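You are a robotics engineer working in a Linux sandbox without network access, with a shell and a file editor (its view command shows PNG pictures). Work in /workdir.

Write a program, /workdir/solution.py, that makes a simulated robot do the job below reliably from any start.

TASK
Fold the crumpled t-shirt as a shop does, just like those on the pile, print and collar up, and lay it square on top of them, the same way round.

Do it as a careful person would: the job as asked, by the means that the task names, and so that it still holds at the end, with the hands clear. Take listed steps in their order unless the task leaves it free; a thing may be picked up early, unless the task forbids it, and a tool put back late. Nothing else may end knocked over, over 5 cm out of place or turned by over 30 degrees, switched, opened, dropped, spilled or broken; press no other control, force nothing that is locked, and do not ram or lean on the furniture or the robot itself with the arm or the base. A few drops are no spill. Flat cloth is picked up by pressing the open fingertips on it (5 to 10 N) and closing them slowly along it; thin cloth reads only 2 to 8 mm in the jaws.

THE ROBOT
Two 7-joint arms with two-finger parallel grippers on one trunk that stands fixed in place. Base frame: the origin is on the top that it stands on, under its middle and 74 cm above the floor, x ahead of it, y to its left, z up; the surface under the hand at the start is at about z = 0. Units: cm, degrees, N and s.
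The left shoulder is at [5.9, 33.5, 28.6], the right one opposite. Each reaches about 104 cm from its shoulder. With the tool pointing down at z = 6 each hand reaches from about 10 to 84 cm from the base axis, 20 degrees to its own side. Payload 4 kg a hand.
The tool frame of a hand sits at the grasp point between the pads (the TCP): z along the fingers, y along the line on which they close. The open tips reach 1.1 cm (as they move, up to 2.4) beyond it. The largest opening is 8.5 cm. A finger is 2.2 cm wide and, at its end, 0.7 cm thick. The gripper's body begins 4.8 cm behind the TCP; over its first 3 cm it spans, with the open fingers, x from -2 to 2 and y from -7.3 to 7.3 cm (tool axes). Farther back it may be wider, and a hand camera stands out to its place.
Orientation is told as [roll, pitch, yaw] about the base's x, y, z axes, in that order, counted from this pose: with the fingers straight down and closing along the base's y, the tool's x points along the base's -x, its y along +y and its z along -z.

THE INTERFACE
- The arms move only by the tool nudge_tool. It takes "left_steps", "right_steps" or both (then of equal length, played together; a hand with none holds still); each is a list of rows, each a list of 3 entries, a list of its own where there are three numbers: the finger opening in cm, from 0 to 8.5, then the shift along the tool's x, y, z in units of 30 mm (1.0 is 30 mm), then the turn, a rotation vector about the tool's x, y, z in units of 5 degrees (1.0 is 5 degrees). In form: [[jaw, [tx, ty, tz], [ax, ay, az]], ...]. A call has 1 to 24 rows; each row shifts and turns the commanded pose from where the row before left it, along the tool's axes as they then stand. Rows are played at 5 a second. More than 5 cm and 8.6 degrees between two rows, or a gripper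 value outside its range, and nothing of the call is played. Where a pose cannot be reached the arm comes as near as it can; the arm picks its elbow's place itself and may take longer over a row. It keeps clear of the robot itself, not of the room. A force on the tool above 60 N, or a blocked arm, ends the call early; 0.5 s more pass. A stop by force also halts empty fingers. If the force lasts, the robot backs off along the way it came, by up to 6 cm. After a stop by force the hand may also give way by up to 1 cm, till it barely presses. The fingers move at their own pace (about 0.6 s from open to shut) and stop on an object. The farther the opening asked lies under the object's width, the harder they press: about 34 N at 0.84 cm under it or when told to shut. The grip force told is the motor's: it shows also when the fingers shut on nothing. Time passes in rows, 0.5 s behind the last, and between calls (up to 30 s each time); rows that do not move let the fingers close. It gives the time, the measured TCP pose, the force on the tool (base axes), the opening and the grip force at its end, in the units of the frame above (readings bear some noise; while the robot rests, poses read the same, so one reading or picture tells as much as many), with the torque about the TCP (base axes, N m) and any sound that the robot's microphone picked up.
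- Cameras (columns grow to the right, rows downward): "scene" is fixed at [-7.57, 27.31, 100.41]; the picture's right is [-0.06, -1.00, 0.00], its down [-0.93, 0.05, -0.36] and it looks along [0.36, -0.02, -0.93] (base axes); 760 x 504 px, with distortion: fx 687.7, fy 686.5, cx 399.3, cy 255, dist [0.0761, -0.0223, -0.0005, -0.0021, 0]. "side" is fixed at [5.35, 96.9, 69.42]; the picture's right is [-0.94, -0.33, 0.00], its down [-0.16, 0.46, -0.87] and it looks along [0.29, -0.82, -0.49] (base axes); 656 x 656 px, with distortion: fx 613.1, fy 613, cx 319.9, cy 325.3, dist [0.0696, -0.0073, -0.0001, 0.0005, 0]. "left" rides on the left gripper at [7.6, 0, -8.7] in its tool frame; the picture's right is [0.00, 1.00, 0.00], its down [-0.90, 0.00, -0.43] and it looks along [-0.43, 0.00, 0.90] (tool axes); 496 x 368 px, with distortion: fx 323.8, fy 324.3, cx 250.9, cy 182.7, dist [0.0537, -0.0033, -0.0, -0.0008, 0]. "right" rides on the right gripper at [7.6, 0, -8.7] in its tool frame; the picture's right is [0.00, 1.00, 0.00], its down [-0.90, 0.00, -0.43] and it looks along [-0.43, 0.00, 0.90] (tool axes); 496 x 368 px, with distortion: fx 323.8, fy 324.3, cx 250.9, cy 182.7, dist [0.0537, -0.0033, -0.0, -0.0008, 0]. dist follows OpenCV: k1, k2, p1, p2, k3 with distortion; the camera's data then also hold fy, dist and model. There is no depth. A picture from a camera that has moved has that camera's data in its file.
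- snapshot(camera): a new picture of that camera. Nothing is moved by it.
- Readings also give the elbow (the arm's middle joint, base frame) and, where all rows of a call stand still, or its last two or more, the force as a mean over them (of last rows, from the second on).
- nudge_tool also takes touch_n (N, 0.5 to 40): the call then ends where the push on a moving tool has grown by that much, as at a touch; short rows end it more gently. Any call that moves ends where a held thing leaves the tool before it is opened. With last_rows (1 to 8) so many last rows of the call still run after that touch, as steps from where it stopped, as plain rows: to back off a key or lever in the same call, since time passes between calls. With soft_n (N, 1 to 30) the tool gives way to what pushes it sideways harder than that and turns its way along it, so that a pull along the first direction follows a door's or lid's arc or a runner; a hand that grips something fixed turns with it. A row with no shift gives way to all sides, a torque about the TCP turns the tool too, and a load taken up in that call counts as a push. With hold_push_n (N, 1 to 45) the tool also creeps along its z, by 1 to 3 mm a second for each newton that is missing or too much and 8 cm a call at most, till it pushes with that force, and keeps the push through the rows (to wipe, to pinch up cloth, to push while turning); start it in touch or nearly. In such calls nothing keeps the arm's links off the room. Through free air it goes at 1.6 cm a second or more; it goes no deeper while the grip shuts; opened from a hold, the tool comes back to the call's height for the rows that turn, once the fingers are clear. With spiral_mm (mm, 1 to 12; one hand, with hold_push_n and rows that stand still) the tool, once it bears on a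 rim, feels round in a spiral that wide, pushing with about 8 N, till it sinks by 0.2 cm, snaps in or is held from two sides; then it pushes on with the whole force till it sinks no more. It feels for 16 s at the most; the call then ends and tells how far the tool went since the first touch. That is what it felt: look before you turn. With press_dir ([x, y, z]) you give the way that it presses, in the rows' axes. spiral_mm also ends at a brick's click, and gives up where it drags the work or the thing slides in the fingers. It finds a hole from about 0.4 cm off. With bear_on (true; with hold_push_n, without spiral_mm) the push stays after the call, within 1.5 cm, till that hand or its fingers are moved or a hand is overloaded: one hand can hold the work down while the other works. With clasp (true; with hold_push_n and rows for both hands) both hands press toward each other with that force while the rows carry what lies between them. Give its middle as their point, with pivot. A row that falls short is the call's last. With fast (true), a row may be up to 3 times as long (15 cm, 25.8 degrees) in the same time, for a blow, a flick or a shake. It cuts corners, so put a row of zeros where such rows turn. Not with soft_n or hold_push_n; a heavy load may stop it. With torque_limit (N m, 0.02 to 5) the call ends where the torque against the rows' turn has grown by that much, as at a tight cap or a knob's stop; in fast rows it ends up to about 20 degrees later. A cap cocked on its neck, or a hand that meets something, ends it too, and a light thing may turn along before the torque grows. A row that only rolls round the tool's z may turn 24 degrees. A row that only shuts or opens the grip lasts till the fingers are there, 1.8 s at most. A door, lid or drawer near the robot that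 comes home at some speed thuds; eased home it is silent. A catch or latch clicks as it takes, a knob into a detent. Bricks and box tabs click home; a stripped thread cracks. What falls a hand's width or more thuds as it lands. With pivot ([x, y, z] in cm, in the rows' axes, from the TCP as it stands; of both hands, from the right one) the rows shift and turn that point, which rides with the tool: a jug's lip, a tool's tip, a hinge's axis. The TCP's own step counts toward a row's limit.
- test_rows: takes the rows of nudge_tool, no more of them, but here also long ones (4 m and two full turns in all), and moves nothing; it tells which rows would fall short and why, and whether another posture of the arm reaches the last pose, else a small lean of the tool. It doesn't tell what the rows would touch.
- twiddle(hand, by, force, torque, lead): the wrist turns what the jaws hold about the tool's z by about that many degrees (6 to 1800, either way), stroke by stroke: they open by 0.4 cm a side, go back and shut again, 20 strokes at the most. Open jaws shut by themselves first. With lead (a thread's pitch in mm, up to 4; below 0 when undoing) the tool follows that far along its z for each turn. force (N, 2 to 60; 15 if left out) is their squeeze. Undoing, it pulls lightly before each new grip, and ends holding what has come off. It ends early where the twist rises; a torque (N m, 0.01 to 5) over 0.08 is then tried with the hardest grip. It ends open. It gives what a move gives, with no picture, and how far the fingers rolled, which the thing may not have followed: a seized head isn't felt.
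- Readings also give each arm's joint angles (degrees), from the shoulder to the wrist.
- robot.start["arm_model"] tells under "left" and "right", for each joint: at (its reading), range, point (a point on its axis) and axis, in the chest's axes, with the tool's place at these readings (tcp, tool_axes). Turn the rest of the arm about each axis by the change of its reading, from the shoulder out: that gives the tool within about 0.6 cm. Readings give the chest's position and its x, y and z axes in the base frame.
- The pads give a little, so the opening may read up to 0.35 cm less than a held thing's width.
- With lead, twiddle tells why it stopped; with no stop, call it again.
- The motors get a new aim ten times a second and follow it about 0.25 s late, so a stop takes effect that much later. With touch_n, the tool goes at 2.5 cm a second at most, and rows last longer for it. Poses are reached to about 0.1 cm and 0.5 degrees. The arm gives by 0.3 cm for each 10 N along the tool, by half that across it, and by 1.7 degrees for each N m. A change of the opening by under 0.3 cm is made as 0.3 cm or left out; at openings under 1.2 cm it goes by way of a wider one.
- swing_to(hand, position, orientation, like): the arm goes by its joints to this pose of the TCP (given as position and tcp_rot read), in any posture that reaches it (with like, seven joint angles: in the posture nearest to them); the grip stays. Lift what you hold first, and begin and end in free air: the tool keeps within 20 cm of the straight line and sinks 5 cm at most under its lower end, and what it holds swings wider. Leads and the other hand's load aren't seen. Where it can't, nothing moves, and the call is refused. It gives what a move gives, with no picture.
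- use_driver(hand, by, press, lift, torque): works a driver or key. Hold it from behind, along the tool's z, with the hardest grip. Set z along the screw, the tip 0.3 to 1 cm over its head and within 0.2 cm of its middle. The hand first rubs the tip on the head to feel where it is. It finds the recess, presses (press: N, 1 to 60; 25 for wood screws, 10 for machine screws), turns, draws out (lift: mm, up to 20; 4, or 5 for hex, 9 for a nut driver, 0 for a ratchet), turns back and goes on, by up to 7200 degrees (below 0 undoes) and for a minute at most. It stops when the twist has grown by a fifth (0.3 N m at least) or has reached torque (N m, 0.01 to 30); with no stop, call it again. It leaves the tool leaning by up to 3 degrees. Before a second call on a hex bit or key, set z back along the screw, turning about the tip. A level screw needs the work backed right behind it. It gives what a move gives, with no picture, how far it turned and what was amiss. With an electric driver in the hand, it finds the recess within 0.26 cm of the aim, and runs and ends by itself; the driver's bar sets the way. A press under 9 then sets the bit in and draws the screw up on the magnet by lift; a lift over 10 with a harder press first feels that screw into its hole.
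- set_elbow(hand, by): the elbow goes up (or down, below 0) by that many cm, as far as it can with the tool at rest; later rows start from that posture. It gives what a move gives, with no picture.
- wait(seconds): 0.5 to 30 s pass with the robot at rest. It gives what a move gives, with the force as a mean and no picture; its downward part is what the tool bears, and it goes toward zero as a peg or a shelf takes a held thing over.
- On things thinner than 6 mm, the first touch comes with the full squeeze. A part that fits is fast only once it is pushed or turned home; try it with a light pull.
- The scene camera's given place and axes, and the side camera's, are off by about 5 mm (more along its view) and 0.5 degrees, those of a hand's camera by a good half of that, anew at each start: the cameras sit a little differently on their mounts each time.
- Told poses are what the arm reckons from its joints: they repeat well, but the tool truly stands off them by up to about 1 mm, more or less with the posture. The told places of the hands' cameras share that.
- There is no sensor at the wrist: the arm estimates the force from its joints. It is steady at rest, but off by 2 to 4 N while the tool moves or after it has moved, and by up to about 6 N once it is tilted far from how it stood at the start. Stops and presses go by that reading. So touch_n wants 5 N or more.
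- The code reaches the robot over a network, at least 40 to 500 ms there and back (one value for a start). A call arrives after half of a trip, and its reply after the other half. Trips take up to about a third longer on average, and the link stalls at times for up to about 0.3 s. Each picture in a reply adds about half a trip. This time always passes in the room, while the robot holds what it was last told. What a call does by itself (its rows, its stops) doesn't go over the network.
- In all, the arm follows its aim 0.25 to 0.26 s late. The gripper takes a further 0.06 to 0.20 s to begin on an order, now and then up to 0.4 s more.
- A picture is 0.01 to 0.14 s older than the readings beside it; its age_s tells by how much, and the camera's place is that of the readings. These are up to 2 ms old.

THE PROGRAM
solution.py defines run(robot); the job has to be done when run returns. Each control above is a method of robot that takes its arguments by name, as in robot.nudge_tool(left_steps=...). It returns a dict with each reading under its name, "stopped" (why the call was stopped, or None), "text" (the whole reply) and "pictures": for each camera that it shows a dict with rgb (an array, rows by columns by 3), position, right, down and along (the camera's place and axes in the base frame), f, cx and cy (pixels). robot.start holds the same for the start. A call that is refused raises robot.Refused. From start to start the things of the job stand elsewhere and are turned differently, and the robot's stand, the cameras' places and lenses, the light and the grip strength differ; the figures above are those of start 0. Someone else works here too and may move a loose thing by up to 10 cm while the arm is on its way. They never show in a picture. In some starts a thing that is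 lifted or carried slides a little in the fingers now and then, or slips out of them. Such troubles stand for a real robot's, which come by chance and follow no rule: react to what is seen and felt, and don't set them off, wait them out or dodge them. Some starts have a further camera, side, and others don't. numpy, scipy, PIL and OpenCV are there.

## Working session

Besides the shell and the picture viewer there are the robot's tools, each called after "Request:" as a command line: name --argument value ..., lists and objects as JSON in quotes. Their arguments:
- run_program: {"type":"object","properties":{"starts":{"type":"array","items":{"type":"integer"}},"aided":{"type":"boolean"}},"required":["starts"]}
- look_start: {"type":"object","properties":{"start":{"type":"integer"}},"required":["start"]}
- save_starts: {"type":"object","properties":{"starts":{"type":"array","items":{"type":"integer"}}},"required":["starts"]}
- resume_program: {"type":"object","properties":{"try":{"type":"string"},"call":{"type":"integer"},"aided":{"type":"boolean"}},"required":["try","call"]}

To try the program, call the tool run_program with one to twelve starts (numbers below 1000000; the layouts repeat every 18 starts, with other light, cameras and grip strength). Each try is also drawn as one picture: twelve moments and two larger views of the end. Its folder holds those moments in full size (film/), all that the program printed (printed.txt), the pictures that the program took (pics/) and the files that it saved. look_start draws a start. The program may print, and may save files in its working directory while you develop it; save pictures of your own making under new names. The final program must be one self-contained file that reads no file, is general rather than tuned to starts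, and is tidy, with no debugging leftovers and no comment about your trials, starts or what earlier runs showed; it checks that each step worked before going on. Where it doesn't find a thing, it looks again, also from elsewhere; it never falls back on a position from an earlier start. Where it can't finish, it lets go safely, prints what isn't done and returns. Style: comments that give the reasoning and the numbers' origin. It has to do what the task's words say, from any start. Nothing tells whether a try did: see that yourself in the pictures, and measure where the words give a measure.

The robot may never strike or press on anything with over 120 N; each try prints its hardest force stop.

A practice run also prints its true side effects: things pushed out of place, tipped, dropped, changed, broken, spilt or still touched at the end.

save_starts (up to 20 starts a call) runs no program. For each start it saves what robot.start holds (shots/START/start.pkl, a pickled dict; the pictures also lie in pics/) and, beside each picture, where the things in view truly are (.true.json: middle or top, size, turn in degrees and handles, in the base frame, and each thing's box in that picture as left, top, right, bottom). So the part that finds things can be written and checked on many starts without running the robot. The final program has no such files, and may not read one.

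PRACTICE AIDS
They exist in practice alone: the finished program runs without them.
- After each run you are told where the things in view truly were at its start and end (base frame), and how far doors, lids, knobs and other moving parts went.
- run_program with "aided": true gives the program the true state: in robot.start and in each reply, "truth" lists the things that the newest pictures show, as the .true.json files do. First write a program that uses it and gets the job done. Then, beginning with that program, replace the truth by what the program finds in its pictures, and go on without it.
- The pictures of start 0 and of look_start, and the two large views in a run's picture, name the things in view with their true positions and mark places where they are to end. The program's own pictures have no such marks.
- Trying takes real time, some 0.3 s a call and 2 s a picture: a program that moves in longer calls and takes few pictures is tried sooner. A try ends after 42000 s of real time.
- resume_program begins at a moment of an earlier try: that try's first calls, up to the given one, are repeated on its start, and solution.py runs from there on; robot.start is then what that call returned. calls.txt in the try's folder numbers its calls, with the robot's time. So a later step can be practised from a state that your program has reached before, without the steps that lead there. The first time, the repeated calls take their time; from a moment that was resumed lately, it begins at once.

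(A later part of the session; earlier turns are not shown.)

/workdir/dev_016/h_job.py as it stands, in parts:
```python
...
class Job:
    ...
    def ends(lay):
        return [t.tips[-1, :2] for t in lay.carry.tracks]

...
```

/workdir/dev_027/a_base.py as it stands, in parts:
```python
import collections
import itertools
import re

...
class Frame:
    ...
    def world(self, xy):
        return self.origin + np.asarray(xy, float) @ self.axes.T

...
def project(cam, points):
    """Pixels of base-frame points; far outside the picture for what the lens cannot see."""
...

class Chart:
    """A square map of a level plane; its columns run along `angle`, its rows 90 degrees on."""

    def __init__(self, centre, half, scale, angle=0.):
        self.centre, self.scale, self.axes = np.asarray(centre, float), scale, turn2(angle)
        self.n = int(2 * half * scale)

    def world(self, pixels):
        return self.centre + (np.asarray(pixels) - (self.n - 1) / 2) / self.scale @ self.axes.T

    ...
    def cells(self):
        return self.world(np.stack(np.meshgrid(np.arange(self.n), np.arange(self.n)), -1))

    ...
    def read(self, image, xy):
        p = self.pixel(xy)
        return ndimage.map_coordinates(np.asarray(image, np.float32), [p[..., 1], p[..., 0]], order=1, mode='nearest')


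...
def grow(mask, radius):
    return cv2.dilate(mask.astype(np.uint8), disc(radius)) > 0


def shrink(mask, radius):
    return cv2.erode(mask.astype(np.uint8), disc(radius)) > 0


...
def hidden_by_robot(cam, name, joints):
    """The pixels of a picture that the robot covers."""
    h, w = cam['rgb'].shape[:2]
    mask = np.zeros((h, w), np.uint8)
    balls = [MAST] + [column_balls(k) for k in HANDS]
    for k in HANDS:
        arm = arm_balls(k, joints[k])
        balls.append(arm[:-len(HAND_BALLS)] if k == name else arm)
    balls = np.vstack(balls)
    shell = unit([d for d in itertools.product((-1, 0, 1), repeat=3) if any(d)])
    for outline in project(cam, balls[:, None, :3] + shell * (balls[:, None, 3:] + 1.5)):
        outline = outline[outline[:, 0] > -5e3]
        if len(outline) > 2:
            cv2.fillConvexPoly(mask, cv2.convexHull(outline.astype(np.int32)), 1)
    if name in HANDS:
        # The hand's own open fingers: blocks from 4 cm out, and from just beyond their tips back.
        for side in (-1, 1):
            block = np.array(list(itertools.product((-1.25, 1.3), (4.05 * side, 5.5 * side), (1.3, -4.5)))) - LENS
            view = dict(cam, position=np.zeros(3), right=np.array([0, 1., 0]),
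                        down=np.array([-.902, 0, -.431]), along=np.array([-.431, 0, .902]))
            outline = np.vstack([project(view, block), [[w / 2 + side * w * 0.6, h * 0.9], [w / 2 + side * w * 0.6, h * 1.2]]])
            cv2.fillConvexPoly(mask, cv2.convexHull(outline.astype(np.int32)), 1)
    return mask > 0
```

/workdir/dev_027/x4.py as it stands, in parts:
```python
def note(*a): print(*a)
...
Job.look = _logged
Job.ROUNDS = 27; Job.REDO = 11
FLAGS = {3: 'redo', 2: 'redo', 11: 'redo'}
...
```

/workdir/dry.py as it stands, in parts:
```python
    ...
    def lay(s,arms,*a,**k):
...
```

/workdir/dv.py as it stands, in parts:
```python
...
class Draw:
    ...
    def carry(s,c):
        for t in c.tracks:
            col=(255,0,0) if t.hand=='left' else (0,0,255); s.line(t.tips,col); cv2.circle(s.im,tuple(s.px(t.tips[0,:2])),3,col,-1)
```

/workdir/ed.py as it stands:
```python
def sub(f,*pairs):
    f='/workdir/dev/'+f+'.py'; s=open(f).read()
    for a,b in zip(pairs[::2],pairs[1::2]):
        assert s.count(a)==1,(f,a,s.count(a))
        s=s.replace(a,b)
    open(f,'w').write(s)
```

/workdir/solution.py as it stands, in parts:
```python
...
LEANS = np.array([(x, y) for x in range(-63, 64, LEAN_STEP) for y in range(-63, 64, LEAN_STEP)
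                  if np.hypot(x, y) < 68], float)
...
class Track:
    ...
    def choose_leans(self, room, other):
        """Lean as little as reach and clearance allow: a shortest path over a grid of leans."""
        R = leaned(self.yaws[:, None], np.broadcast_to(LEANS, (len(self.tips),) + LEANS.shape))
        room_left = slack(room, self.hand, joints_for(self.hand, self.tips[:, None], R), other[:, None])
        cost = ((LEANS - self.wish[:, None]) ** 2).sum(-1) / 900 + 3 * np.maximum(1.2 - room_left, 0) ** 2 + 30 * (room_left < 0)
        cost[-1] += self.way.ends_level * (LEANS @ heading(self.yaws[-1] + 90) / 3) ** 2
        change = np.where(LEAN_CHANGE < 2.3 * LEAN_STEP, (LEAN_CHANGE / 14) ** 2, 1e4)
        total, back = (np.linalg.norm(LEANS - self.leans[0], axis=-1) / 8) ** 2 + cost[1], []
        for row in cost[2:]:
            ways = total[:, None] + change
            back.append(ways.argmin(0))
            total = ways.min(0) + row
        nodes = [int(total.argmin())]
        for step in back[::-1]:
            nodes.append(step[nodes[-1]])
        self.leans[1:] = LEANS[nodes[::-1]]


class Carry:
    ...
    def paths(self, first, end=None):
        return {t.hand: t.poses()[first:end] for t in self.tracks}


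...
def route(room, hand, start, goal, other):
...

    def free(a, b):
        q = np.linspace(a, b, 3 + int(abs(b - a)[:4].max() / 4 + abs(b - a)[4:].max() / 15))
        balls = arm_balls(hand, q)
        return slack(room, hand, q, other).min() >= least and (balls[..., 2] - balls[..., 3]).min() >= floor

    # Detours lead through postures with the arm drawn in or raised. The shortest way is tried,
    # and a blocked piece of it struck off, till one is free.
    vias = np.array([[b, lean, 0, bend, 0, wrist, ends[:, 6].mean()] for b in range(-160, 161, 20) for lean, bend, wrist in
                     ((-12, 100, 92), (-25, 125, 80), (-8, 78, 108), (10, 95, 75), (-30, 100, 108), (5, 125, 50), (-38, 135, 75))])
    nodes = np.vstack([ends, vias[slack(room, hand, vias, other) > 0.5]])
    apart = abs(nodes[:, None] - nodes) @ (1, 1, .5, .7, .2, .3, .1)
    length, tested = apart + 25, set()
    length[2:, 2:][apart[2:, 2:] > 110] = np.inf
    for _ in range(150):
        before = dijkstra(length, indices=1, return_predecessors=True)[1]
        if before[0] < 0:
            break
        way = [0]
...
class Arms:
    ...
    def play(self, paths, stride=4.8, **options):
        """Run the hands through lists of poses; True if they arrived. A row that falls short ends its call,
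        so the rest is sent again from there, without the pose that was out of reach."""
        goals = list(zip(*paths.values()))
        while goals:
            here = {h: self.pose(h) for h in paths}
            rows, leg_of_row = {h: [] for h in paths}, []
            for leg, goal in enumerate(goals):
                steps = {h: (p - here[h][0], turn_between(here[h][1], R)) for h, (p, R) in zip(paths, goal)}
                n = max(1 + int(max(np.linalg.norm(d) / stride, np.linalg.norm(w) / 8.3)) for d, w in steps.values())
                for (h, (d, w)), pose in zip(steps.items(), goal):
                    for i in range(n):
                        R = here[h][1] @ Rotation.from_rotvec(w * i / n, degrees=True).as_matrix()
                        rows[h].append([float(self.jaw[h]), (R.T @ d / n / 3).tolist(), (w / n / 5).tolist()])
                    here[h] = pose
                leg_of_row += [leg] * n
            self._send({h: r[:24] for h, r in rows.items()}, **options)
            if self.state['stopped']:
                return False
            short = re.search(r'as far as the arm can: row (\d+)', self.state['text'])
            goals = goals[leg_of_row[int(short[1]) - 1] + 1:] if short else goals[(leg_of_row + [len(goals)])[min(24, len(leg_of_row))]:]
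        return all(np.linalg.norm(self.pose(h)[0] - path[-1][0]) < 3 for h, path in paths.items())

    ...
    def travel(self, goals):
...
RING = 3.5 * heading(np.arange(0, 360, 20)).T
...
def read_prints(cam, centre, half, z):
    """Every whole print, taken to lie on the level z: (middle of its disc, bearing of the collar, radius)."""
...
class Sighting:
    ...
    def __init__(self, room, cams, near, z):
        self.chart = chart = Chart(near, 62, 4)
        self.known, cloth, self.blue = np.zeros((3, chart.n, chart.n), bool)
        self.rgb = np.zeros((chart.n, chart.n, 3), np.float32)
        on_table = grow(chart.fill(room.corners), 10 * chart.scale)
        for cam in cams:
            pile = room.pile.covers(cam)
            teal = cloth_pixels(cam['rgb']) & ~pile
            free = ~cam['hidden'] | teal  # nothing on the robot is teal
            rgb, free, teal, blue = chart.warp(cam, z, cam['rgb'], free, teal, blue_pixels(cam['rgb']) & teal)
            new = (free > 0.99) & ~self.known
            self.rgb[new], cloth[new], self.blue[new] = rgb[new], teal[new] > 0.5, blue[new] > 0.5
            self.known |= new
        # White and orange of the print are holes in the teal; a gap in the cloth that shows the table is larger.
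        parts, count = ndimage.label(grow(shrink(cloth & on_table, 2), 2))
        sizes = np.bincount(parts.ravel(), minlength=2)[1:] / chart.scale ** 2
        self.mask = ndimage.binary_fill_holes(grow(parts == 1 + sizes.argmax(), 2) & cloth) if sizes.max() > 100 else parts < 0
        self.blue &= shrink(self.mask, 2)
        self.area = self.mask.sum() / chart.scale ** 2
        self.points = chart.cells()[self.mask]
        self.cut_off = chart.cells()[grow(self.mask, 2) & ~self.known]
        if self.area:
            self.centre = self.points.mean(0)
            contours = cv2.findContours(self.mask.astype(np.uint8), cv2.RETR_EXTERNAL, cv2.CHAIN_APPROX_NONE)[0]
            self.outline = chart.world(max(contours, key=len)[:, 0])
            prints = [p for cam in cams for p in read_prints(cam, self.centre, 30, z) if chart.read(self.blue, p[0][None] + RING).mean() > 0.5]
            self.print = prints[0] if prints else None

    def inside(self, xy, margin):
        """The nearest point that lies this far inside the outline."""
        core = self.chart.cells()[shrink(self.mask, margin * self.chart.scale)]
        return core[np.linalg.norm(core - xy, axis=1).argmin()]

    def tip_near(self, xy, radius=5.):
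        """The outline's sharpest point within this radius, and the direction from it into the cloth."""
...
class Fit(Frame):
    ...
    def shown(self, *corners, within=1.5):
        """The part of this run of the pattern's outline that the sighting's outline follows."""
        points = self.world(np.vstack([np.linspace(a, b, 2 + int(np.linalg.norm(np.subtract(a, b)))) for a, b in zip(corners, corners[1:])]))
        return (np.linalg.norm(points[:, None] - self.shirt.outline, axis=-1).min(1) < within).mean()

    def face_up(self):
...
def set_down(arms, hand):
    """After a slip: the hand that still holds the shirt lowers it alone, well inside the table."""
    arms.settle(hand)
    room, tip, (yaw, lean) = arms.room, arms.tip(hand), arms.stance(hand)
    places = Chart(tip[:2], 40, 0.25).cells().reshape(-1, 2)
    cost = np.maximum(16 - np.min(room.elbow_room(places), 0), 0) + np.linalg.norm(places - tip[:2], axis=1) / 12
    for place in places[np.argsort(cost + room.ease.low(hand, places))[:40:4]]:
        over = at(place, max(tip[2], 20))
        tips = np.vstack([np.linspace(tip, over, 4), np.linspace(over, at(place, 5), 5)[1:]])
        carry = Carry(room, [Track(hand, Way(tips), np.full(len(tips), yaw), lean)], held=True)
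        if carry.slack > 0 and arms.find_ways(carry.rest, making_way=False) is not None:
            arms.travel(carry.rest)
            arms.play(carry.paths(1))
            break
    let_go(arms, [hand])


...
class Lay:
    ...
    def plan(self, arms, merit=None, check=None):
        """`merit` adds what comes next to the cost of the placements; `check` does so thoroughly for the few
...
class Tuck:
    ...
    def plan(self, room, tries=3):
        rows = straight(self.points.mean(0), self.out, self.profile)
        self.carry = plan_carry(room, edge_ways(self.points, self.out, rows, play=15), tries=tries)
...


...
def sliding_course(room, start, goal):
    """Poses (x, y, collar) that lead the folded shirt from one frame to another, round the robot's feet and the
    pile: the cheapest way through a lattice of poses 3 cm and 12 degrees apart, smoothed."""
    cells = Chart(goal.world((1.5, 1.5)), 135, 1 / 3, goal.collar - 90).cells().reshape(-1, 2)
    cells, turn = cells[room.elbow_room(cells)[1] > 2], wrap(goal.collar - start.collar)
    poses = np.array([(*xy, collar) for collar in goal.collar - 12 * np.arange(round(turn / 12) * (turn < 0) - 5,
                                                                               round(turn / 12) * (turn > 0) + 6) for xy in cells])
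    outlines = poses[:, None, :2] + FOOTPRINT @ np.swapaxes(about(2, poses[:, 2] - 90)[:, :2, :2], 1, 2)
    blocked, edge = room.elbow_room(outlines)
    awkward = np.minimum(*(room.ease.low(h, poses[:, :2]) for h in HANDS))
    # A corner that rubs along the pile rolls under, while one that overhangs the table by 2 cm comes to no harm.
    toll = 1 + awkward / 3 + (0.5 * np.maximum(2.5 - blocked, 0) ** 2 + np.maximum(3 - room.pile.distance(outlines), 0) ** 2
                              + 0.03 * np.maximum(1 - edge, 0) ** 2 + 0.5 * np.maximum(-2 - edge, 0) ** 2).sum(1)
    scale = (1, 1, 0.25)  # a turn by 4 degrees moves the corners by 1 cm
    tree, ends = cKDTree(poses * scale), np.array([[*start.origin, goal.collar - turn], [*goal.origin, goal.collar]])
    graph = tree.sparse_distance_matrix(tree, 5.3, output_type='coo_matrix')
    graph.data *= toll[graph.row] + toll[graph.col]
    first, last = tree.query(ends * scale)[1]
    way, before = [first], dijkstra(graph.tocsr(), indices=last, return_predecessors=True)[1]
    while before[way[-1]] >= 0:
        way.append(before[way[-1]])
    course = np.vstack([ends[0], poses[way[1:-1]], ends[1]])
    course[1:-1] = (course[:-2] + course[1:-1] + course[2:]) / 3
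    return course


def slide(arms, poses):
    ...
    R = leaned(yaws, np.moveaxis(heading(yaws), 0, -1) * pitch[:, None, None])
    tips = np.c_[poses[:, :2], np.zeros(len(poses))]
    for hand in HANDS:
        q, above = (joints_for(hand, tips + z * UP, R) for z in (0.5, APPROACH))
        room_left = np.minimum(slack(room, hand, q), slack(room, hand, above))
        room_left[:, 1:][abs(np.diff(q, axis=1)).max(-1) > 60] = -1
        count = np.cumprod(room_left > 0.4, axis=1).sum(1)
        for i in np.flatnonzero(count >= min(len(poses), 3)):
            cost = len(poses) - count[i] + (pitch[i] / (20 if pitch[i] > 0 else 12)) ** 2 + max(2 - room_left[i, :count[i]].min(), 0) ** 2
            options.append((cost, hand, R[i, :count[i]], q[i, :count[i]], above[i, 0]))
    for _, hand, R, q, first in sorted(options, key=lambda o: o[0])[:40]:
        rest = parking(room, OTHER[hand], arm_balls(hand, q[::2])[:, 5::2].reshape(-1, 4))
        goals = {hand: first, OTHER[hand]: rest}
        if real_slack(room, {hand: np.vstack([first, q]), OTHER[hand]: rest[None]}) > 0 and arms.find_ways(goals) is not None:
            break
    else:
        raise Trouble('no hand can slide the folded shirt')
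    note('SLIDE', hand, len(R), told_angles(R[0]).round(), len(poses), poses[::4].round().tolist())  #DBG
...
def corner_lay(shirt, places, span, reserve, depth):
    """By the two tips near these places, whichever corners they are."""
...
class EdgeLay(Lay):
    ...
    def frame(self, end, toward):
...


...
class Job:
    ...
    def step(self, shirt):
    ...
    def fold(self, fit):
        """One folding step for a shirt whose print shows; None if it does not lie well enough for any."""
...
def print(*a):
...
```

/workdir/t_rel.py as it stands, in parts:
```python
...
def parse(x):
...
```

```bash
cd /workdir && cat dev/h_job.py
```

```text
# ---------------------------------------------------------------- choosing the next step

# How far out the side folds are pinched, at the shoulder and at the hem. The first rolls 0.9 cm farther out while the
# second is made, and the second 0.5 cm; the cross fold and the way on to the pile spread both to its half width.
FIRST_AT, SECOND_AT, STRIP_AT = np.array([7.45, 7.95]), np.array([7.85, 8.45]), 8.6
HALF_AT = -23.2  # where the cross fold is pinched: the pile's length below the collar, and the fold's own bend
SHOULDER_Y, HEM_Y = -3.4, -38.4


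def note(*what):  #DBG
    pass  #DBG


def tip_lay(shirt, place):
    """By the one tip near this place; whatever then trails is a corner of the shirt."""
    tip, into = shirt.tip_near(place)
    return Lay([tip + 2.8 * into], [bearing(into)], bearing(-into), 0,
               np.array([(-3, 2), (3, 2), (11, -22), (9, -43), (-9, -43), (-11, -22)]), flips=(False,), play=45, spare=6)


def corner_lay(shirt, places, span, reserve, depth):
    """By the two tips near these places, whichever corners they are."""
    tips, intos = zip(*(shirt.tip_near(p) for p in places))
    points = [tip + 2.8 * into for tip, into in zip(tips, intos)]
    half = (span + reserve) / 2
    shape = np.array([(-half, 1), (half, 1), (17, -8), (15, -depth), (-15, -depth), (-17, -8)])
    return Lay(points, [bearing(into) for into in intos], facing(points, shirt.centre), span, shape,
               reserve=reserve, splay=60, spare=max(depth - 34, 4))


class EdgeLay(Lay):
    """A lay by two points along one edge. `holds` tell for each where it is on the pattern, so that it is known
    how the shirt will lie, where it is on the table, and the bearing along which to close (None: across the edge)."""

    def __init__(self, fit, holds, span, flip=False, outline=PATTERN, **options):
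        grips, points, closings = zip(*holds)
        out, self.grips = facing(points, fit.world(MIDDLE)), np.multiply(grips, (-1 if flip else 1, 1))
        self.middle, self.normal = self.grips.mean(0), facing(self.grips, MIDDLE)
        super().__init__(points, [out if c is None else c for c in closings], out, span,
                         (outline - self.middle) @ turn2(self.normal - 90), flips=(flip,), spare=8,
                         lean=0 if flip else 22, **options)

    def frame(self, end, toward):
        collar = toward + 90 - self.normal
        return Frame(end - turn2(collar - 90) @ self.middle, collar)


def flat_hold(fit, x, y):
    return (x, y), fit.world((x, y)), None


def corner_hold(fit, corner, grip):
    tip, into = fit.shirt.tip_near(fit.world(corner), 5.5)
    return grip, tip + 2.8 * into, bearing(into)


def hem_hold(fit, side):
    return corner_hold(fit, (side * HALF_WIDTH, -LENGTH), (side * 14, -39))


def shoulder_open(fit, side):
    return fit.shown((side * 8, -0.3), (side * 13.5, -2.8), (side * 18, -5.8)) > 0.8


def side_lay(fit, side, flip):
    """By the hem's corner and the sleeve on one side. A flip folds the held edge over, which does least harm here."""
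    if shoulder_open(fit, side):
        upper = flat_hold(fit, side * 17, -7.5)
    else:
        upper = corner_hold(fit, (side * 24, -10), (side * 21.5, -11))
    return EdgeLay(fit, [upper, hem_hold(fit, side)], 30, flip, reserve=8)


ARMS_DOWN = np.clip(PATTERN, (-20, -99), (20, 99))  # the sleeves droop when the shirt hangs by an end


def hem_lay(fit, flip):
    """By both corners of the hem, which lets the neck fall open."""
    return EdgeLay(fit, [hem_hold(fit, s) for s in SIDES], 25, flip, ARMS_DOWN, reserve=7)


def shoulder_lay(fit):
    """By both shoulders, which lets the hem fall open."""
    xs = [s * np.clip(fit.side_at(s, -6) - 2.5, 6.5, 12) for s in SIDES]
    holds = [flat_hold(fit, x, fit.end_at(1, x) - 2.6) for x in xs]
    return EdgeLay(fit, holds, xs[1] - xs[0] + 0.4, outline=ARMS_DOWN, play=15)


def fold_line(fit, xs):
    """Where a side fold is pinched: just inside the shoulder seam and the hem."""
    return np.array([(xs[0], fit.end_at(1, xs[0]) - 2.8), (xs[1], fit.end_at(-1, xs[1]) + 2.8)])


def usual_fold_line(side):
    return np.c_[side * SECOND_AT, (SHOULDER_Y, HEM_Y)]


def folding_lay(fit, xs):
    """By a fold line: its flap hangs behind the body and ends up under it, and the other side falls open."""
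    grips = fold_line(fit, xs)
    return EdgeLay(fit, [flat_hold(fit, *g) for g in grips], np.linalg.norm(grips[0] - grips[1]) + 0.4, play=15)


def first_fold(fit, side):
    """(how far that side's edge is from its place, the lay). The cloth lies in waves and sheared by up to 3 cm,
    so the pinches are measured from what is next to them: the neck, and the side's edge at the hem."""
    short = np.clip(HALF_WIDTH - np.median(fit.edge(side)[-3:]), -1, 3)
    return abs(short), folding_lay(fit, side * (FIRST_AT - (0, 0.8 * short)) + (fit.neck_at(0), 0))


def cross_line(middle=0.):
    return np.array([(middle + s * 6.4, HALF_AT) for s in SIDES])


def plan_opening(arms, lay):
    """Placed so that the first fold is in reach."""
    def merit(ends, toward):
        frame = lay.frame(ends, toward)
        return sum(0.5 * arms.room.ease.pair(*map(frame.world, usual_fold_line(s))) for s in SIDES)

    return lay.plan(arms, merit)


def plan_folding(arms, lay):
    """Placed so that the other two folds are possible."""
    room = arms.room
    later = [(usual_fold_line(-np.sign(lay.middle[0])), SIDE_TUCK), (cross_line(), HEM_TUCK)]

    def merit(ends, toward):
        return sum(room.ease.pair(*map(lay.frame(ends, toward).world, grips)) for grips, _ in later)

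    def check(end, toward):
        tucks = [Tuck(lay.frame(end, toward), *fold) for fold in later]
        if not all(tuck.plan(room) for tuck in tucks):
            return np.inf
        return sum(tuck.carry.strain / 3 + 2 * max(0.8 - tuck.carry.slack, 0) for tuck in tucks)

    return lay.plan(arms, merit, check)


def plan_bunch(arms, lay):
    """Placed so that two hands can reach both ends of what trails."""
    return lay.plan(arms, lambda ends, toward: 2 * arms.room.ease.pair(ends, ends - 38 * heading(toward)))


class Job:
    """Looks at the shirt, takes the step that its state calls for, and looks again.
    Each step returns the points at which the shirt is to be looked for next."""
    ROUNDS = 60  # from a heap to the pile takes about 10 without mishap
    REDO = 18  # the rounds that must be left to undo a bad fold and make it again
    PATIENCE = 8  # so many lays that lead to no fold tell of a tangle; it is then begun anew from one tip
    MISHAPS = 8
    ATTEMPTS = 3  # at laying it on the pile
    CLIMBS = (Climb, OneHandClimb)
    LAY_WORTH = 8  # how much awkwardness of a plan weighs as much as one more lay

    def __init__(self, arms):
        self.arms, self.room = arms, arms.room
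        self.steps, self.ends, self.used = [None], None, collections.Counter()
        self.rounds_left, self.attempts, self.at_pile = self.ROUNDS, 0, False
        self.undone = 'the shirt is not yet spread out, folded or on the pile'

    def look(self, points):
        arms = self.arms
        try:
            return see_shirt(arms, points)
        except Trouble:
            return see_shirt(arms, take_off(arms) if self.at_pile else
                             patch(survey(arms, [arms.picture('scene')], self.room.pile), 24))

    def run(self):
        arms, room, pictures, mishaps = self.arms, self.room, self.arms.robot.start['pictures'], 0
        cams = [arms.mark(name, pictures[name]) for name in ('scene', 'side', 'left', 'right') if name in pictures]
        expected = patch(survey(arms, cams), 20)
        room.waiting = {h: drawn_in(room, h, arms.joints(h)) for h in HANDS}
        room.ease = Ease(room)
        while self.rounds_left:
            self.rounds_left -= 1
            try:
                expected = self.step(self.look(expected))
            except Trouble as trouble:
                note('TROUBLE', trouble)  #DBG
                mishaps += 1
                self.steps.append('mishap')
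                if mishaps > self.MISHAPS:
                    raise
                put_down = free_hands(arms)
                expected = expected if put_down is None else put_down
            if expected is None:
                return
        raise Trouble('it would not lie well enough')

    def step(self, shirt):
        fit, self.at_pile = Fit(shirt), False
        if shirt.print and shirt.area < 620 and fit.end_at(-1, 0) > -29:
            packet = Packet(shirt)
            note('PACKET', packet.size.round(1), 'jut %.1f fill %.2f' % (packet.jutting, packet.filled), packet.disc.round(1), 'neck %.1f skew %.1f' % (packet.neck, packet.skew), packet.fault(), [round(float(packet.side_at(1, y) + packet.side_at(-1, y)), 1) for y in range(8, -10, -4)], self.room.pile.local(packet.origin).round(1), round(wrap(packet.collar - self.room.pile.collar)))  #DBG
            self.used.clear()
            if not packet.fault() or self.rounds_left < self.REDO:
                return self.deliver(packet)
        elif shirt.print:
            expected = self.fold(fit)
            if expected is not None:
                return expected
        self.undone = 'the shirt is not yet spread out, folded or on the pile'
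        return self.spread(Fit(shirt) if shirt.print else fit)

    def best_of(self, options):
        """Performs the best of the lays (further lays that it leaves to do, kind, lay, planner), if any can be
        planned. A kind that was used lately without getting on counts for less."""
        best = None
        for to_go, kind, lay, planner in sorted(options, key=lambda o: o[0] + self.used[o[1], o[2].flips]):
            handicap = self.LAY_WORTH * (to_go + self.used[kind, lay.flips])
            if handicap + 2 > (best[0] if best else 4.5 * self.LAY_WORTH):
                break
            if planner(self.arms, lay) and (best is None or handicap + lay.cost < best[0]):
                best = handicap + lay.cost, kind, lay
            note('  option', kind, to_go, getattr(lay, 'cost', None))  #DBG
        if best is None:
            return None
        _, kind, lay = best
        note('LAY', kind, 'cost %.1f' % lay.cost, lay.end, round(lay.toward), 'flip', lay.flip, lay.carry.hands, 'strain %.1f slack %.1f' % (lay.carry.strain, lay.carry.slack))  #DBG
        self.used[kind, lay.flips] += 1
        held = lay.perform(self.arms)
        note('held', held)  #DBG
        self.steps.append(kind if held else 'slip')
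        self.ends = lay.ends
        return lay.expected

    def spread(self, fit):
        """One step toward a shirt that lies open and face up."""
        shirt, kind, ends = fit.shirt, self.steps[-1], self.ends
        hull = cv2.convexHull(shirt.outline.astype(np.float32))[:, 0]
        options = self.edge_lays(fit) if shirt.print or (shirt.area > 700 and fit.agreement > 0.3) else []
        if kind == 'tip':
            far = hull[np.linalg.norm(hull - ends[0], axis=1).argmax()]
            options.append((2, 'pair', corner_lay(shirt, [ends[0], far], 40, 2, 31), lambda arms, lay: lay.plan(arms)))
        elif kind in ('pair', 'apex'):
            # What hung lowest between two corners is a third one.
            apex = hull[abs((hull - ends[0]) @ turn2(90) @ unit(ends[1] - ends[0])).argmax()]
            options += [(3, 'apex', corner_lay(shirt, [apex, end], 30, 6, 43), lambda arms, lay: lay.plan(arms)) for end in ends]
        if shirt.area > 700:
            apart = np.linalg.norm(hull[:, None] - hull, axis=-1)
            widest = hull[list(np.unravel_index(apart.argmax(), apart.shape))]
            options.append((3.2, 'pair', corner_lay(shirt, widest, 40, 2, 31), lambda arms, lay: lay.plan(arms)))
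        expected = self.best_of(options) if {None, 'tip', 'tuck'} & set(self.steps[-self.PATIENCE:]) else None
        for place in sorted(hull, key=lambda p: -np.linalg.norm(p - shirt.centre))[::3]:
            if expected is None:
                self.used.clear()
                expected = self.best_of([(0, 'tip', tip_lay(shirt, place), plan_bunch)])
        if expected is None:
            raise Trouble('no corner of the shirt is within reach')
        return expected

    def edge_lays(self, fit):
        """Hanging pulls out the folds that run along the held edge, so it is best held opposite to them."""
        up = fit.face_up()
        sides = [s for s in SIDES if fit.shown((s * HALF_WIDTH, -20), (s * HALF_WIDTH, 3 - LENGTH), within=1.8) > 0.7]
        neck = fit.shown((-9, -0.7), (-5.2, 1), (0, 0), (5.2, 1), (9, -0.7), within=1.8) > 0.85
        hem = fit.shown((-11, -LENGTH), (11, -LENGTH), within=2.2) > 0.8
        note('OPEN agreement %.2f' % fit.agreement, 'up', up, 'sides', sides, 'neck', neck, 'hem', hem)  #DBG
        options = []
        for s in sides:
            to_go, kind = (0.3, 'flank') if shoulder_open(fit, s) else (0.5 if neck and hem else 1, 'side')
            options.append((to_go + 0.3 * (not up), kind, side_lay(fit, s, not up)))
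        if up and len(sides) == 1:  # a sleeve that is caught in the other side comes out only by being pulled
            options.append((1.8, 'sleeve', side_lay(fit, -sides[0], False)))
        if hem:
            options.append((2 if not up else 1.6 if neck else 0.2, 'hem', hem_lay(fit, not up)))
        if neck and up:
            options.append((1.2 if hem else 0.8, 'shoulders', shoulder_lay(fit)))
        return [option + (plan_opening,) for option in options]

    def fold(self, fit):
        """One folding step for a shirt whose print shows; None if it does not lie well enough for any."""
        narrow = [s for s in SIDES if 4 < fit.edge(s).min() and fit.edge(s)[:-2].max() < 12.3]
        if narrow:
            fit.square_up(narrow)
        edges, skew = {s: fit.edge(s) for s in SIDES}, abs(wrap(fit.collar - fit.shirt.print[1]))

        def whole(side):
            return (-2.8 < fit.end_at(1, 0) < 2.5 and -1.6 < fit.end_at(1, 6 * side) < 2.5
                    and all(abs(fit.end_at(-1, x) + LENGTH) < 3.5 for x in (0, 6 * side)))

        due = STRIP_AT if len(narrow) == 2 else FIRST_AT.mean()
        folded = [s for s in narrow if skew < 6.5 and abs(edges[s].mean() - due) < 1.4 and np.ptp(edges[s]) < 2.2 and whole(s)]
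        flat = [s for s in SIDES if edges[s].min() > 12.5 and whole(s)]
        note('FOLD?', 'folded', folded, 'flat', flat, 'skew %.1f neck %.1f' % (skew, fit.neck_at(9)), [np.round([fit.side_at(s, y) for y in range(-5, -39, -3)], 1).tolist() for s in SIDES], np.round([[fit.end_at(e, x) for x in (-8.5, -6, 0, 6, 8.5)] for e in (1, -1)], 1).tolist())  #DBG
        if len(folded) == 2:
            grips = cross_line((edges[1][5:7] - edges[-1][5:7]).mean() / 2)
            self.undone = 'the shirt is folded lengthwise only, and not on the pile'
            if self.tuck(Tuck(fit, grips, HEM_TUCK), 4):
                return patch(fit.world((0, -14)), 16, 2)
        elif folded and flat:
            if self.tuck(Tuck(fit, fold_line(fit, flat[0] * SECOND_AT), SIDE_TUCK), 3.5):
                return patch(fit.world(MIDDLE), 24)
        if self.steps[-2:] == ['fold', 'fold']:  # what hanging by the side has not opened twice, it will not
            return None
        lays = [first_fold(fit, s) for s in flat] or [(0, folding_lay(fit, s * (edges[s][[0, -1]] - 2))) for s in folded]
        return self.best_of([(off / 4, 'fold', lay, plan_folding) for off, lay in lays])

    def tuck(self, tuck, opening):
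        if not (tuck.plan(self.room, tries=6) and self.arms.find_ways(tuck.carry.approach) is not None):
            return False
        note('TUCK', tuck.carry.hands, 'strain %.1f slack %.1f' % (tuck.carry.strain, tuck.carry.slack))  #DBG
        self.steps.append('tuck')
        carry_out(self.arms, tuck.carry, tuck.out, opening)
        return True

    def deliver(self, packet):
        """One step toward the top of the pile; None when the shirt lies there as it should."""
        arms, room, length = self.arms, self.room, packet.size[1]
        self.undone = 'the shirt is folded, but not on the pile'
        if in_berth(room.pile, packet):
            note_pile(room, self.pile_picture(0))
        for kind in self.CLIMBS:
            climb = kind(packet, length)
            if in_berth(room.pile, packet) and climb.plan(room, tries=8) and arms.find_ways(climb.carry.approach) is not None:
                note('CLIMB', climb.carry.hands, 'strain %.1f slack %.1f' % (climb.carry.strain, climb.carry.slack), [t.leans[[0, -1]].round().tolist() for t in climb.carry.tracks])  #DBG
                return self.stack(climb, packet)
            for berth in berths(room, length)[:14]:
                if kind(berth, length).plan(room):
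                    return patch(slide(arms, sliding_course(room, packet, berth)), 16, 2)
        raise Trouble('no hand can reach over the pile')

    def pile_picture(self, above):
        pile = self.room.pile
        return look_at(self.arms, patch(pile.centre, 16, pile.top + above), heights=(38, 44))

    def stack(self, climb, packet):
        arms, carry, pile = self.arms, climb.carry, self.room.pile
        if not pinch(arms, carry, climb.opening):
            let_go(arms, carry.hands)
            return patch(packet.origin, 16, 2)
        self.at_pile = True
        arms.must_play(carry.paths(1), stride=3)
        if holding(arms, carry.hands) != carry.hands:
            return free_hands(arms)
        climb.release(arms)
        self.attempts += 1
        fault = fault_on_pile(pile, self.pile_picture(2)) or packet.fault()
        note('FAULT', fault)  #DBG
        if fault and (self.attempts >= self.ATTEMPTS or self.rounds_left < self.REDO):
            print('Not done: the shirt is on the pile, but %s.' % fault)
        elif fault:
            return take_off(arms)
        return None


def run(robot):
    job = Job(Arms(robot, Room()))
    try:
        job.run()
    except (Trouble, robot.Refused) as trouble:
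        print('Not done: %s (%s).' % (job.undone, trouble))
        free_hands(job.arms)
```

```bash
cd /workdir && grep -n "on_plane" *.py dev/*.py | grep -v "^solution" | head -20; grep -n "\.inside(" dev/[a-h]_*.py *.py | head; awk 'length>128 && !/#DBG/ {print FILENAME": "FNR": "length}' dev/[a-h]_*.py; cat dv.py | head -60
```

```text
dev/a_base.py:136:def on_plane(cam, pixels, z):
dev/c_plan.py: 106: 129
dev/c_plan.py: 219: 131
dev/d_arms.py: 66: 137
dev/f_find.py: 116: 143
dev/f_find.py: 262: 141
dev/g_packet.py: 54: 131
dev/g_packet.py: 91: 138
dev/h_job.py: 243: 129
import glob,pickle
for _f in sorted(glob.glob('/workdir/dev/[a-h]_*.py')): exec(open(_f).read())
def loadcam(f):
    c=pickle.load(open(f,'rb')); h,w=c['rgb'].shape[:2]
    c['hidden']=np.unpackbits(c['hidden'])[:h*w].reshape(h,w)>0; c['rgb']=c['rgb'].astype(np.float32); return c
def startcams(i):
    d=pickle.load(open(f'/workdir/shots/{i}/start.pkl','rb')); J={h:d[h+'_joint angles'] for h in HANDS}
    return {c:dict(p,rgb=balanced(p['rgb']),hidden=hidden_by_robot(p,c,J)) for c,p in d['pictures'].items()}
def tile(ims,cols,f):
    h=max(i.shape[0] for i in ims); w=max(i.shape[1] for i in ims)
    ims=[np.pad(np.clip(i,0,255).astype(np.uint8),((0,h-i.shape[0]),(0,w-i.shape[1]),(0,0))) for i in ims]
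    ims+= [ims[0]*0]*(-len(ims)%cols)
    cv2.imwrite(f,np.vstack([np.hstack(ims[i:i+cols]) for i in range(0,len(ims),cols)])[:,:,::-1])
import json,time
def truth_of(s):
    T={}
    for f in sorted(glob.glob(f'/workdir/shots/{s}/pics/*.true.json')):
        for t in json.load(open(f))['things']: T[tuple(t['centre'])]=t
    return list(T.values())
def room_of(s):
    import os
    f=f'/tmp/room{s}.pkl'
    room=Room()
    if os.path.exists(f): room.__dict__.update(pickle.load(open(f,'rb')))
    else:
        for c in list(startcams(s).values())+[loadcam(f) for f in sorted(glob.glob(f'/workdir/runs/007_start{s}/cam*.pkl'))]: room.add(c); room.fit()
        pickle.dump({k:v for k,v in room.__dict__.items() if k not in('chart','waiting')},open(f,'wb'))
    T=truth_of(s); P=[t for t in T if 'folded' in t['name']]
    t=max(P,key=lambda t:t['centre'][2]) if P else dict(centre=[.9,52.1],yaw=74)
    room.pile=Pile(np.array(t['centre'][:2])-2.25*heading(t['yaw']+90),t['yaw']+90,6.2)
    return room,[t for t in T if 'neck' in t][0]
class Draw:
    def __init__(s,room,title=''):
        s.im=np.full((450,450,3),255,np.uint8); s.poly(room.corners,(150,150,150)); s.poly(room.pile.box(0),(0,150,150))
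        s.line([room.pile.centre,room.pile.centre+11*heading(room.pile.collar)],(0,150,150))
        for p in((6,33),(6,-33),(0,0)): cv2.circle(s.im,tuple(s.px(p)),12,(0,0,0),1)
        n,o=room.sides[room.back]; t=np.array([-n[1],n[0]]); s.line([n*(o+2)-t*90,n*(o+2)+t*90],(150,80,0))
        cv2.putText(s.im,title,(3,14),0,.45,(0,0,0),1)
    def px(s,p): p=np.asarray(p,float); return np.stack([225-p[...,1]*2.5,270-p[...,0]*2.5],-1).astype(np.int32)
    def poly(s,p,c): cv2.polylines(s.im,[s.px(np.asarray(p)[:,:2])],True,c,1)
    def line(s,p,c): cv2.polylines(s.im,[s.px(np.asarray(p)[:,:2])],False,c,1)
    def carry(s,c):
        for t in c.tracks:
            col=(255,0,0) if t.hand=='left' else (0,0,255); s.line(t.tips,col); cv2.circle(s.im,tuple(s.px(t.tips[0,:2])),3,col,-1)
```

```bash
cd /workdir && ls runs | tail -15; ls runs/025* | head -30; ls runs/027_start54 runs/027_start54/pics | head -60; python3 -c "import pyflakes" ; cat t_hem.py
```

```text
026_start51
026_start52
026_start53
027_start54
027_start56
027_start57
027_start58
027_start60
027_start62
027_start63
027_start64
027_start65
027_start66
027_start68
027_start69
calls.txt
film
film.png
log.txt
pics
printed.txt
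solution.py
runs/027_start54:
calls.txt
cam002.pkl
cam014.pkl
cam031.pkl
cam034.pkl
cam049.pkl
cam053.pkl
cam065.pkl
cam079.pkl
cam083.pkl
cam094.pkl
cam106.pkl
cam115.pkl
cam117.pkl
cam134.pkl
film
film.png
log.txt
pics
printed.txt
solution.py

runs/027_start54/pics:
000_left.json
000_left.png
000_right.json
000_right.png
000_scene.json
000_scene.png
000_side.json
000_side.png
003_right.json
003_right.png
022_left.json
022_left.png
047_left.json
047_left.png
050_right.json
050_right.png
071_left.json
071_left.png
076_right.json
076_right.png
091_left.json
091_left.png
108_right.json
108_right.png
113_left.json
113_left.png
126_right.json
126_right.png
140_right.json
140_right.png
151_right.json
151_right.png
153_right.json
153_right.png
173_left.json
173_left.png
from dv import *
import re,sys,ast
ims=[]
for f in sorted(sum((glob.glob(f'runs/{r}_start*/log.txt') for r in sys.argv[1:]),[])):
    L=open(f).read().splitlines(); d=f[:-8]
    for i,l in enumerate(L):
        if not l.startswith('CLIMB'): continue
        see=[x for x in L[:i] if x.startswith('SEE')][-1]; T=ast.literal_eval(see[see.index('['):]); pk=[x for x in L[:i] if x.startswith('PACKET')][-1]
        j=next((j for j in range(i,len(L)) if L[j].startswith(('ON PILE','FAULT'))),None)
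        if j is None: continue
        n=int(re.findall(r'#(\d+) snapshot','\n'.join(L[:j]))[-1]); c=loadcam(f'{d}/cam{n:03d}.pkl'); P=sorted([t for t in c['truth'] if 'folded' in t['name']],key=lambda t:-t['centre'][2]); t=[t for t in c['truth'] if 'neck' in t][0]
        F=Frame(np.array(P[0]['centre'][:2]),P[0]['yaw']+90)
        m=re.search(r'\[ *(\S+) +(\S+) *\] (-?\d+)$',pk); B=Frame(F.world((float(m[1]),float(m[2]))),F.collar+float(m[3]))
        print(d[5:],'berth',m[0],'before',B.local(np.array(T[1]+[T[2]])[:,:2]).round().astype(int).tolist(),'after',np.c_[F.local(np.array(t['own_corners']+[t['neck']])[:,:2]),np.array(t['own_corners']+[t['neck']])[:,2]].round().astype(int).tolist(),L[j][8:])
        ch=Chart(P[0]["centre"][:2],16,12,P[0]['yaw']); im=ch.warp(c,7.5,c['rgb'])[0]; im=(255*(im.clip(0,255)/255)**.75).astype(np.uint8).copy()
        cv2.polylines(im,[ch.pixel(F.world(np.array([(-1,-1),(1,-1),(1,1),(-1,1)])*(9.45,11.45))).astype(np.int32)],True,(255,0,0),1); im=im[::-1].copy()
        for k,p in zip('hHsSn',t['own_corners']+[t['neck']]):
            u,v=ch.pixel(p[:2]); cv2.putText(im,k,(int(u)-4,ch.n-int(v)+4),0,.45,(255,255,0),1)
        cv2.putText(im,d[5:],(3,14),0,.45,(220,0,0),1); ims.append(im)
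tile(ims,min(5,len(ims)),'view/a.png')Traceback (most recent call last):
  File "<string>", line 1, in <module>
    import pyflakes
ModuleNotFoundError: No module named 'pyflakes'
```

```bash
cd /workdir && cat > /tmp/e1.py <<'EOF'
import re,sys
sys.path.insert(0,'/workdir')
from ed import sub
s=open('dev/a_base.py').read()
i=s.index('def on_plane'); j=s.index('class Chart')
open('dv.py','a').write('\n'+s[i:j])
open('dev/a_base.py','w').write(s[:i]+s[j:])
sub('a_base','import collections\nimport itertools\n','''"""Folds a crumpled t-shirt like those on the pile, and lays it square on top of them.

Every round looks at the shirt from above and takes the one step that its state calls for:
  1. Spread: lift it by its corners till it hangs, and draw it out over the table, till it lies open, print up.
  2. Fold: one side under, then the other, then the lower half, so that print and collar stay on top.
  3. Deliver: slide it to the pile's collar side and draw it on to the pile by its fold.
The next look is the check of each step. What has slipped, been moved or turned out badly is simply found
in some earlier state and taken up from there; a shirt that lies badly on the pile is taken off again.

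Lengths are in cm and angles in degrees, in the robot's base frame.
"""
import collections
import contextlib
import itertools
''',
'''            outline = np.vstack([project(view, block), [[w / 2 + side * w * 0.6, h * 0.9], [w / 2 + side * w * 0.6, h * 1.2]]])
''','''            border = w / 2 + side * w * 0.6
            outline = np.vstack([project(view, block), [[border, h * 0.9], [border, h * 1.2]]])
''')
sub('c_plan',
'''        cost = ((LEANS - self.wish[:, None]) ** 2).sum(-1) / 900 + 3 * np.maximum(1.2 - room_left, 0) ** 2 + 30 * (room_left < 0)
''','''        cost = (((LEANS - self.wish[:, None]) ** 2).sum(-1) / 900
                + 3 * np.maximum(1.2 - room_left, 0) ** 2 + 30 * (room_left < 0))
''',
'''    vias = np.array([[b, lean, 0, bend, 0, wrist, ends[:, 6].mean()] for b in range(-160, 161, 20) for lean, bend, wrist in
                     ((-12, 100, 92), (-25, 125, 80), (-8, 78, 108), (10, 95, 75), (-30, 100, 108), (5, 125, 50), (-38, 135, 75))])
''','''    bends = ((-12, 100, 92), (-25, 125, 80), (-8, 78, 108), (10, 95, 75), (-30, 100, 108), (5, 125, 50), (-38, 135, 75))
    vias = np.array([[b, lean, 0, bend, 0, wrist, ends[:, 6].mean()]
                     for b in range(-160, 161, 20) for lean, bend, wrist in bends])
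''')
sub('d_arms',
'''            goals = goals[leg_of_row[int(short[1]) - 1] + 1:] if short else goals[(leg_of_row + [len(goals)])[min(24, len(leg_of_row))]:]
''','''            if short:
                goals = goals[leg_of_row[int(short[1]) - 1] + 1:]
            else:
                goals = goals[leg_of_row[24]:] if len(leg_of_row) > 24 else []
''')
sub('f_find',
'''        parts, count = ndimage.label(grow(shrink(cloth & on_table, 2), 2))
''','''        parts = ndimage.label(grow(shrink(cloth & on_table, 2), 2))[0]
''',
'''        self.mask = ndimage.binary_fill_holes(grow(parts == 1 + sizes.argmax(), 2) & cloth) if sizes.max() > 100 else parts < 0
''','''        self.mask = ndimage.binary_fill_holes(grow(parts == 1 + sizes.argmax(), 2) & cloth & (sizes.max() > 100))
''',
'''            prints = [p for cam in cams for p in read_prints(cam, self.centre, 30, z) if chart.read(self.blue, p[0][None] + RING).mean() > 0.5]
            self.print = prints[0] if prints else None
''','''            self.print = next((p for cam in cams for p in read_prints(cam, self.centre, 30, z)
                               if chart.read(self.blue, p[0] + RING).mean() > 0.5), None)
''',
'''    def inside(self, xy, margin):
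        """The nearest point that lies this far inside the outline."""
        core = self.chart.cells()[shrink(self.mask, margin * self.chart.scale)]
        return core[np.linalg.norm(core - xy, axis=1).argmin()]

''','',
'''        points = self.world(np.vstack([np.linspace(a, b, 2 + int(np.linalg.norm(np.subtract(a, b)))) for a, b in zip(corners, corners[1:])]))
''','''        points = self.world(np.vstack([np.linspace(a, b, 2 + int(np.linalg.norm(np.subtract(a, b))))
                                       for a, b in zip(corners, corners[1:])]))
''')
sub('g_packet',
'''    poses = np.array([(*xy, collar) for collar in goal.collar - 12 * np.arange(round(turn / 12) * (turn < 0) - 5,
                                                                               round(turn / 12) * (turn > 0) + 6) for xy in cells])
''','''    collars = goal.collar - 12 * np.arange(min(round(turn / 12), 0) - 5, max(round(turn / 12), 0) + 6)
    poses = np.array([(*xy, collar) for collar in collars for xy in cells])
''',
'''            cost = len(poses) - count[i] + (pitch[i] / (20 if pitch[i] > 0 else 12)) ** 2 + max(2 - room_left[i, :count[i]].min(), 0) ** 2
''','''            cost = (len(poses) - count[i] + (pitch[i] / (20 if pitch[i] > 0 else 12)) ** 2
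                    + max(2 - room_left[i, :count[i]].min(), 0) ** 2)
''')
sub('g_cloth',
'''            arms.travel(carry.rest)
            arms.play(carry.paths(1))
            break
''','''            with contextlib.suppress(Trouble):
                arms.travel(carry.rest)
                arms.play(carry.paths(1))
            break
''')
sub('h_job',
'''            options += [(3, 'apex', corner_lay(shirt, [apex, end], 30, 6, 43), lambda arms, lay: lay.plan(arms)) for end in ends]
''','''            options += [(3, 'apex', corner_lay(shirt, [apex, end], 30, 6, 43), plan_anywhere) for end in ends]
''',
'''corner_lay(shirt, [ends[0], far], 40, 2, 31), lambda arms, lay: lay.plan(arms)))''','''corner_lay(shirt, [ends[0], far], 40, 2, 31), plan_anywhere))''',
'''corner_lay(shirt, widest, 40, 2, 31), lambda arms, lay: lay.plan(arms)))''','''corner_lay(shirt, widest, 40, 2, 31), plan_anywhere))''',
'''def plan_opening(arms, lay):''','''def plan_anywhere(arms, lay):
    return lay.plan(arms)


def plan_opening(arms, lay):''',
'''        self.undone = 'the shirt is not yet spread out, folded or on the pile'

    def look''','''        self.undone = 'the shirt is not yet spread out, folded or on the pile'
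        # A cloth outline of an unforeseen shape can leave a fit or a search with nothing to work on: a ValueError.
        self.setbacks = (Trouble, ValueError, arms.robot.Refused)

    def look''',
'''            except Trouble as trouble:
                note('TROUBLE', trouble)  #DBG
''','''            except self.setbacks:
                note('TROUBLE', __import__('traceback').format_exc()[-400:])  #DBG
''',
'''    except (Trouble, robot.Refused) as trouble:''','''    except job.setbacks as trouble:''')
EOF
python3 /tmp/e1.py && cat > final.sh <<'EOF'
#!/bin/bash
# builds the final solution.py: no harness, no debugging lines
cd /workdir
python3 - <<'PY'
import glob,re,ast
s=''.join(open(f).read() for f in sorted(glob.glob('dev/[a-h]_*.py')))
s=''.join(l for l in s.splitlines(True) if not l.rstrip().endswith('#DBG'))
s=re.sub(r'\n{4,}','\n\n\n',s)
ast.parse(s); assert 'note(' not in s and 'DBG' not in s
open('solution.py','w').write(s); print(len(s.splitlines()),'lines; longest',max(map(len,s.splitlines())))
PY
EOF
chmod +x final.sh; sed -i "s/^FLAGS = .*/FLAGS = {}/; s/^Job.ROUNDS = 27; Job.REDO = 11/pass/" dev/x4.py; ./build.sh dev/x4.py && time OMP_NUM_THREADS=1 python3 dry.py 0 2 3 14 2>&1 | tail -80
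```

```text
LAYOUT 0
LAY tip cost 0.9 [48. 30.] 30 flip False ['right'] strain 0.6 slack 1.7
LAY pair cost 0.3 [48. 30.] 0 flip True ['left', 'right'] strain 0.3 slack 1.0
span 42.0 planned 40
  down 0 [ 0. -0.  0.] 0 1.3
LAY flank cost 6.8 [12. 30.] 150 flip False ['left', 'right'] strain 5.5 slack 0.5
span 26.0 planned 30
  down 0 [-0. -0.  0.] 0 0.7
LAY fold cost 2.3 [42. 21.] 345 flip False ['left', 'right'] strain 1.2 slack 2.2
TUCK ['left', 'right'] strain 1.4 slack 1.5
TUCK ['right', 'left'] strain 1.7 slack 1.2
SLIDE right 25 [   0.    0. -136.] 25 [[36.0, 29.0, 74.0], [43.0, 12.0, 76.0], [48.0, -3.0, 88.0], [48.0, -15.0, 88.0], [45.0, -27.0, 64.0], [45.0, -33.0, 16.0], [46.0, -
CLIMB ['left', 'right'] strain 4.8 slack 0.8 [[[-0.0, -0.0], [9.0, 18.0]], [[-1.0, -16.0], [0.0, 18.0]]]
== 0 22 s
LAYOUT 2
LAY tip cost 0.1 [48. 33.] 60 flip False ['left'] strain 0.0 slack 2.5
LAY pair cost 0.0 [51.  0.] 0 flip True ['left', 'right'] strain 0.0 slack 1.3
span 35.3 planned 40
  down 0 [-0. -0.  0.] 0 1.3
TIGHT 2 3 [19.5  0.3  0.3] [array([52., 18., 13.]), array([ 52., -18.,  13.])] 2.4
TIGHT 0 1 [ 8.9 17.4  0.3] [array([24.,  0., 49.])] 8.5
LAY flank cost 1.7 [ 33. -18.] 270 flip False ['left', 'right'] strain 1.4 slack 0.7
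span 26.0 planned 30
  down 0 [0. 0. 0.] 0 1.4
LAY fold cost 3.4 [ 30. -24.] 255 flip False ['left', 'right'] strain 1.3 slack 0.8
TUCK ['left', 'right'] strain 1.2 slack 1.5
TUCK ['right', 'left'] strain 2.0 slack 0.7
SLIDE right 15 [   0.  -10. -164.] 15 [[26.0, -15.0, 166.0], [36.0, -28.0, 115.0], [46.0, -41.0, 67.0], [46.0, -51.0, 19.0]]
CLIMB ['left', 'right'] strain 15.6 slack 0.4 [[[16.0, 45.0], [36.0, 27.0]], [[1.0, -8.0], [-9.0, 0.0]]]
== 2 22 s
LAYOUT 3
LAY tip cost 0.0 [45. 21.] 90 flip False ['right'] strain 0.1 slack 0.9
LAY pair cost 0.0 [48. 30.] 0 flip True ['left', 'right'] strain 0.0 slack 2.6
span 32.7 planned 40
  down 0 [-0. -0.  0.] 0 2.4
LAY flank cost 3.4 [45.  3.] 315 flip False ['right', 'left'] strain 2.8 slack 0.8
span 26.0 planned 30
  down 0 [0. 0. 0.] 0 1.3
LAY fold cost 1.9 [51.  3.] 345 flip False ['right', 'left'] strain 1.3 slack 1.0
TIGHT 2 3 [20.3  0.1  5.2] [array([57., 20., 13.]), array([ 48., -15.,  13.])] 2.4
TUCK ['right', 'left'] strain 1.3 slack 1.3
TUCK ['left', 'right'] strain 1.7 slack 1.5
SLIDE right 13 [  0.   0. 106.] 13 [[42.0, -1.0, -104.0], [47.0, -10.0, -52.0], [51.0, -15.0, -4.0], [52.0, -22.0, 32.0]]
CLIMB ['left', 'right'] strain 9.0 slack 0.7 [[[-2.0, 8.0], [27.0, 27.0]], [[12.0, -11.0], [0.0, -9.0]]]
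== 3 16 s
LAYOUT 14
LAY tip cost 7.9 [12. 18.] 0 flip False ['left'] strain 4.5 slack 0.6
LAY pair cost 45.5 [ 9. -3.] 195 flip True ['right', 'left'] strain 4.6 slack 0.8
span 42.0 planned 40
  down 0 [-0.  0.  0.] 0 0.5
LAY shoulders cost 38.1 [27. -6.] 300 flip False ['left', 'right'] strain 1.1 slack 1.2
LAY fold cost 37.9 [9. 6.] 180 flip False ['right', 'left'] strain 9.5 slack 0.6
TUCK ['right', 'left'] strain 1.6 slack 1.2
TUCK ['left', 'right'] strain 2.2 slack 1.0
SLIDE right 18 [   0.  -20. -121.] 33 [[17.0, 0.0, 269.0], [18.0, 12.0, 258.0], [15.0, 17.0, 210.0], [5.0, 16.0, 170.0], [-7.0, 19.0, 166.0], [-18.0, 22.0, 186.0], [-25.0
SLIDE left 7 [  0. -20.  50.] 16 [[-10.0, 19.0, 170.0], [-21.0, 25.0, 194.0], [-26.0, 39.0, 194.0], [-27.0, 52.0, 174.0]]
SLIDE left 10 [ 0. 20. 78.] 10 [[-24.0, 32.0, 198.0], [-27.0, 46.0, 182.0], [-26.0, 58.0, 166.0]]
CLIMB ['left'] strain 3.1 slack 0.7 [[[-8.0, 2.0], [-36.0, 9.0]]]
== 14 67 s
real	2m8.676s
user	1m58.220s
sys	0m8.365s
```

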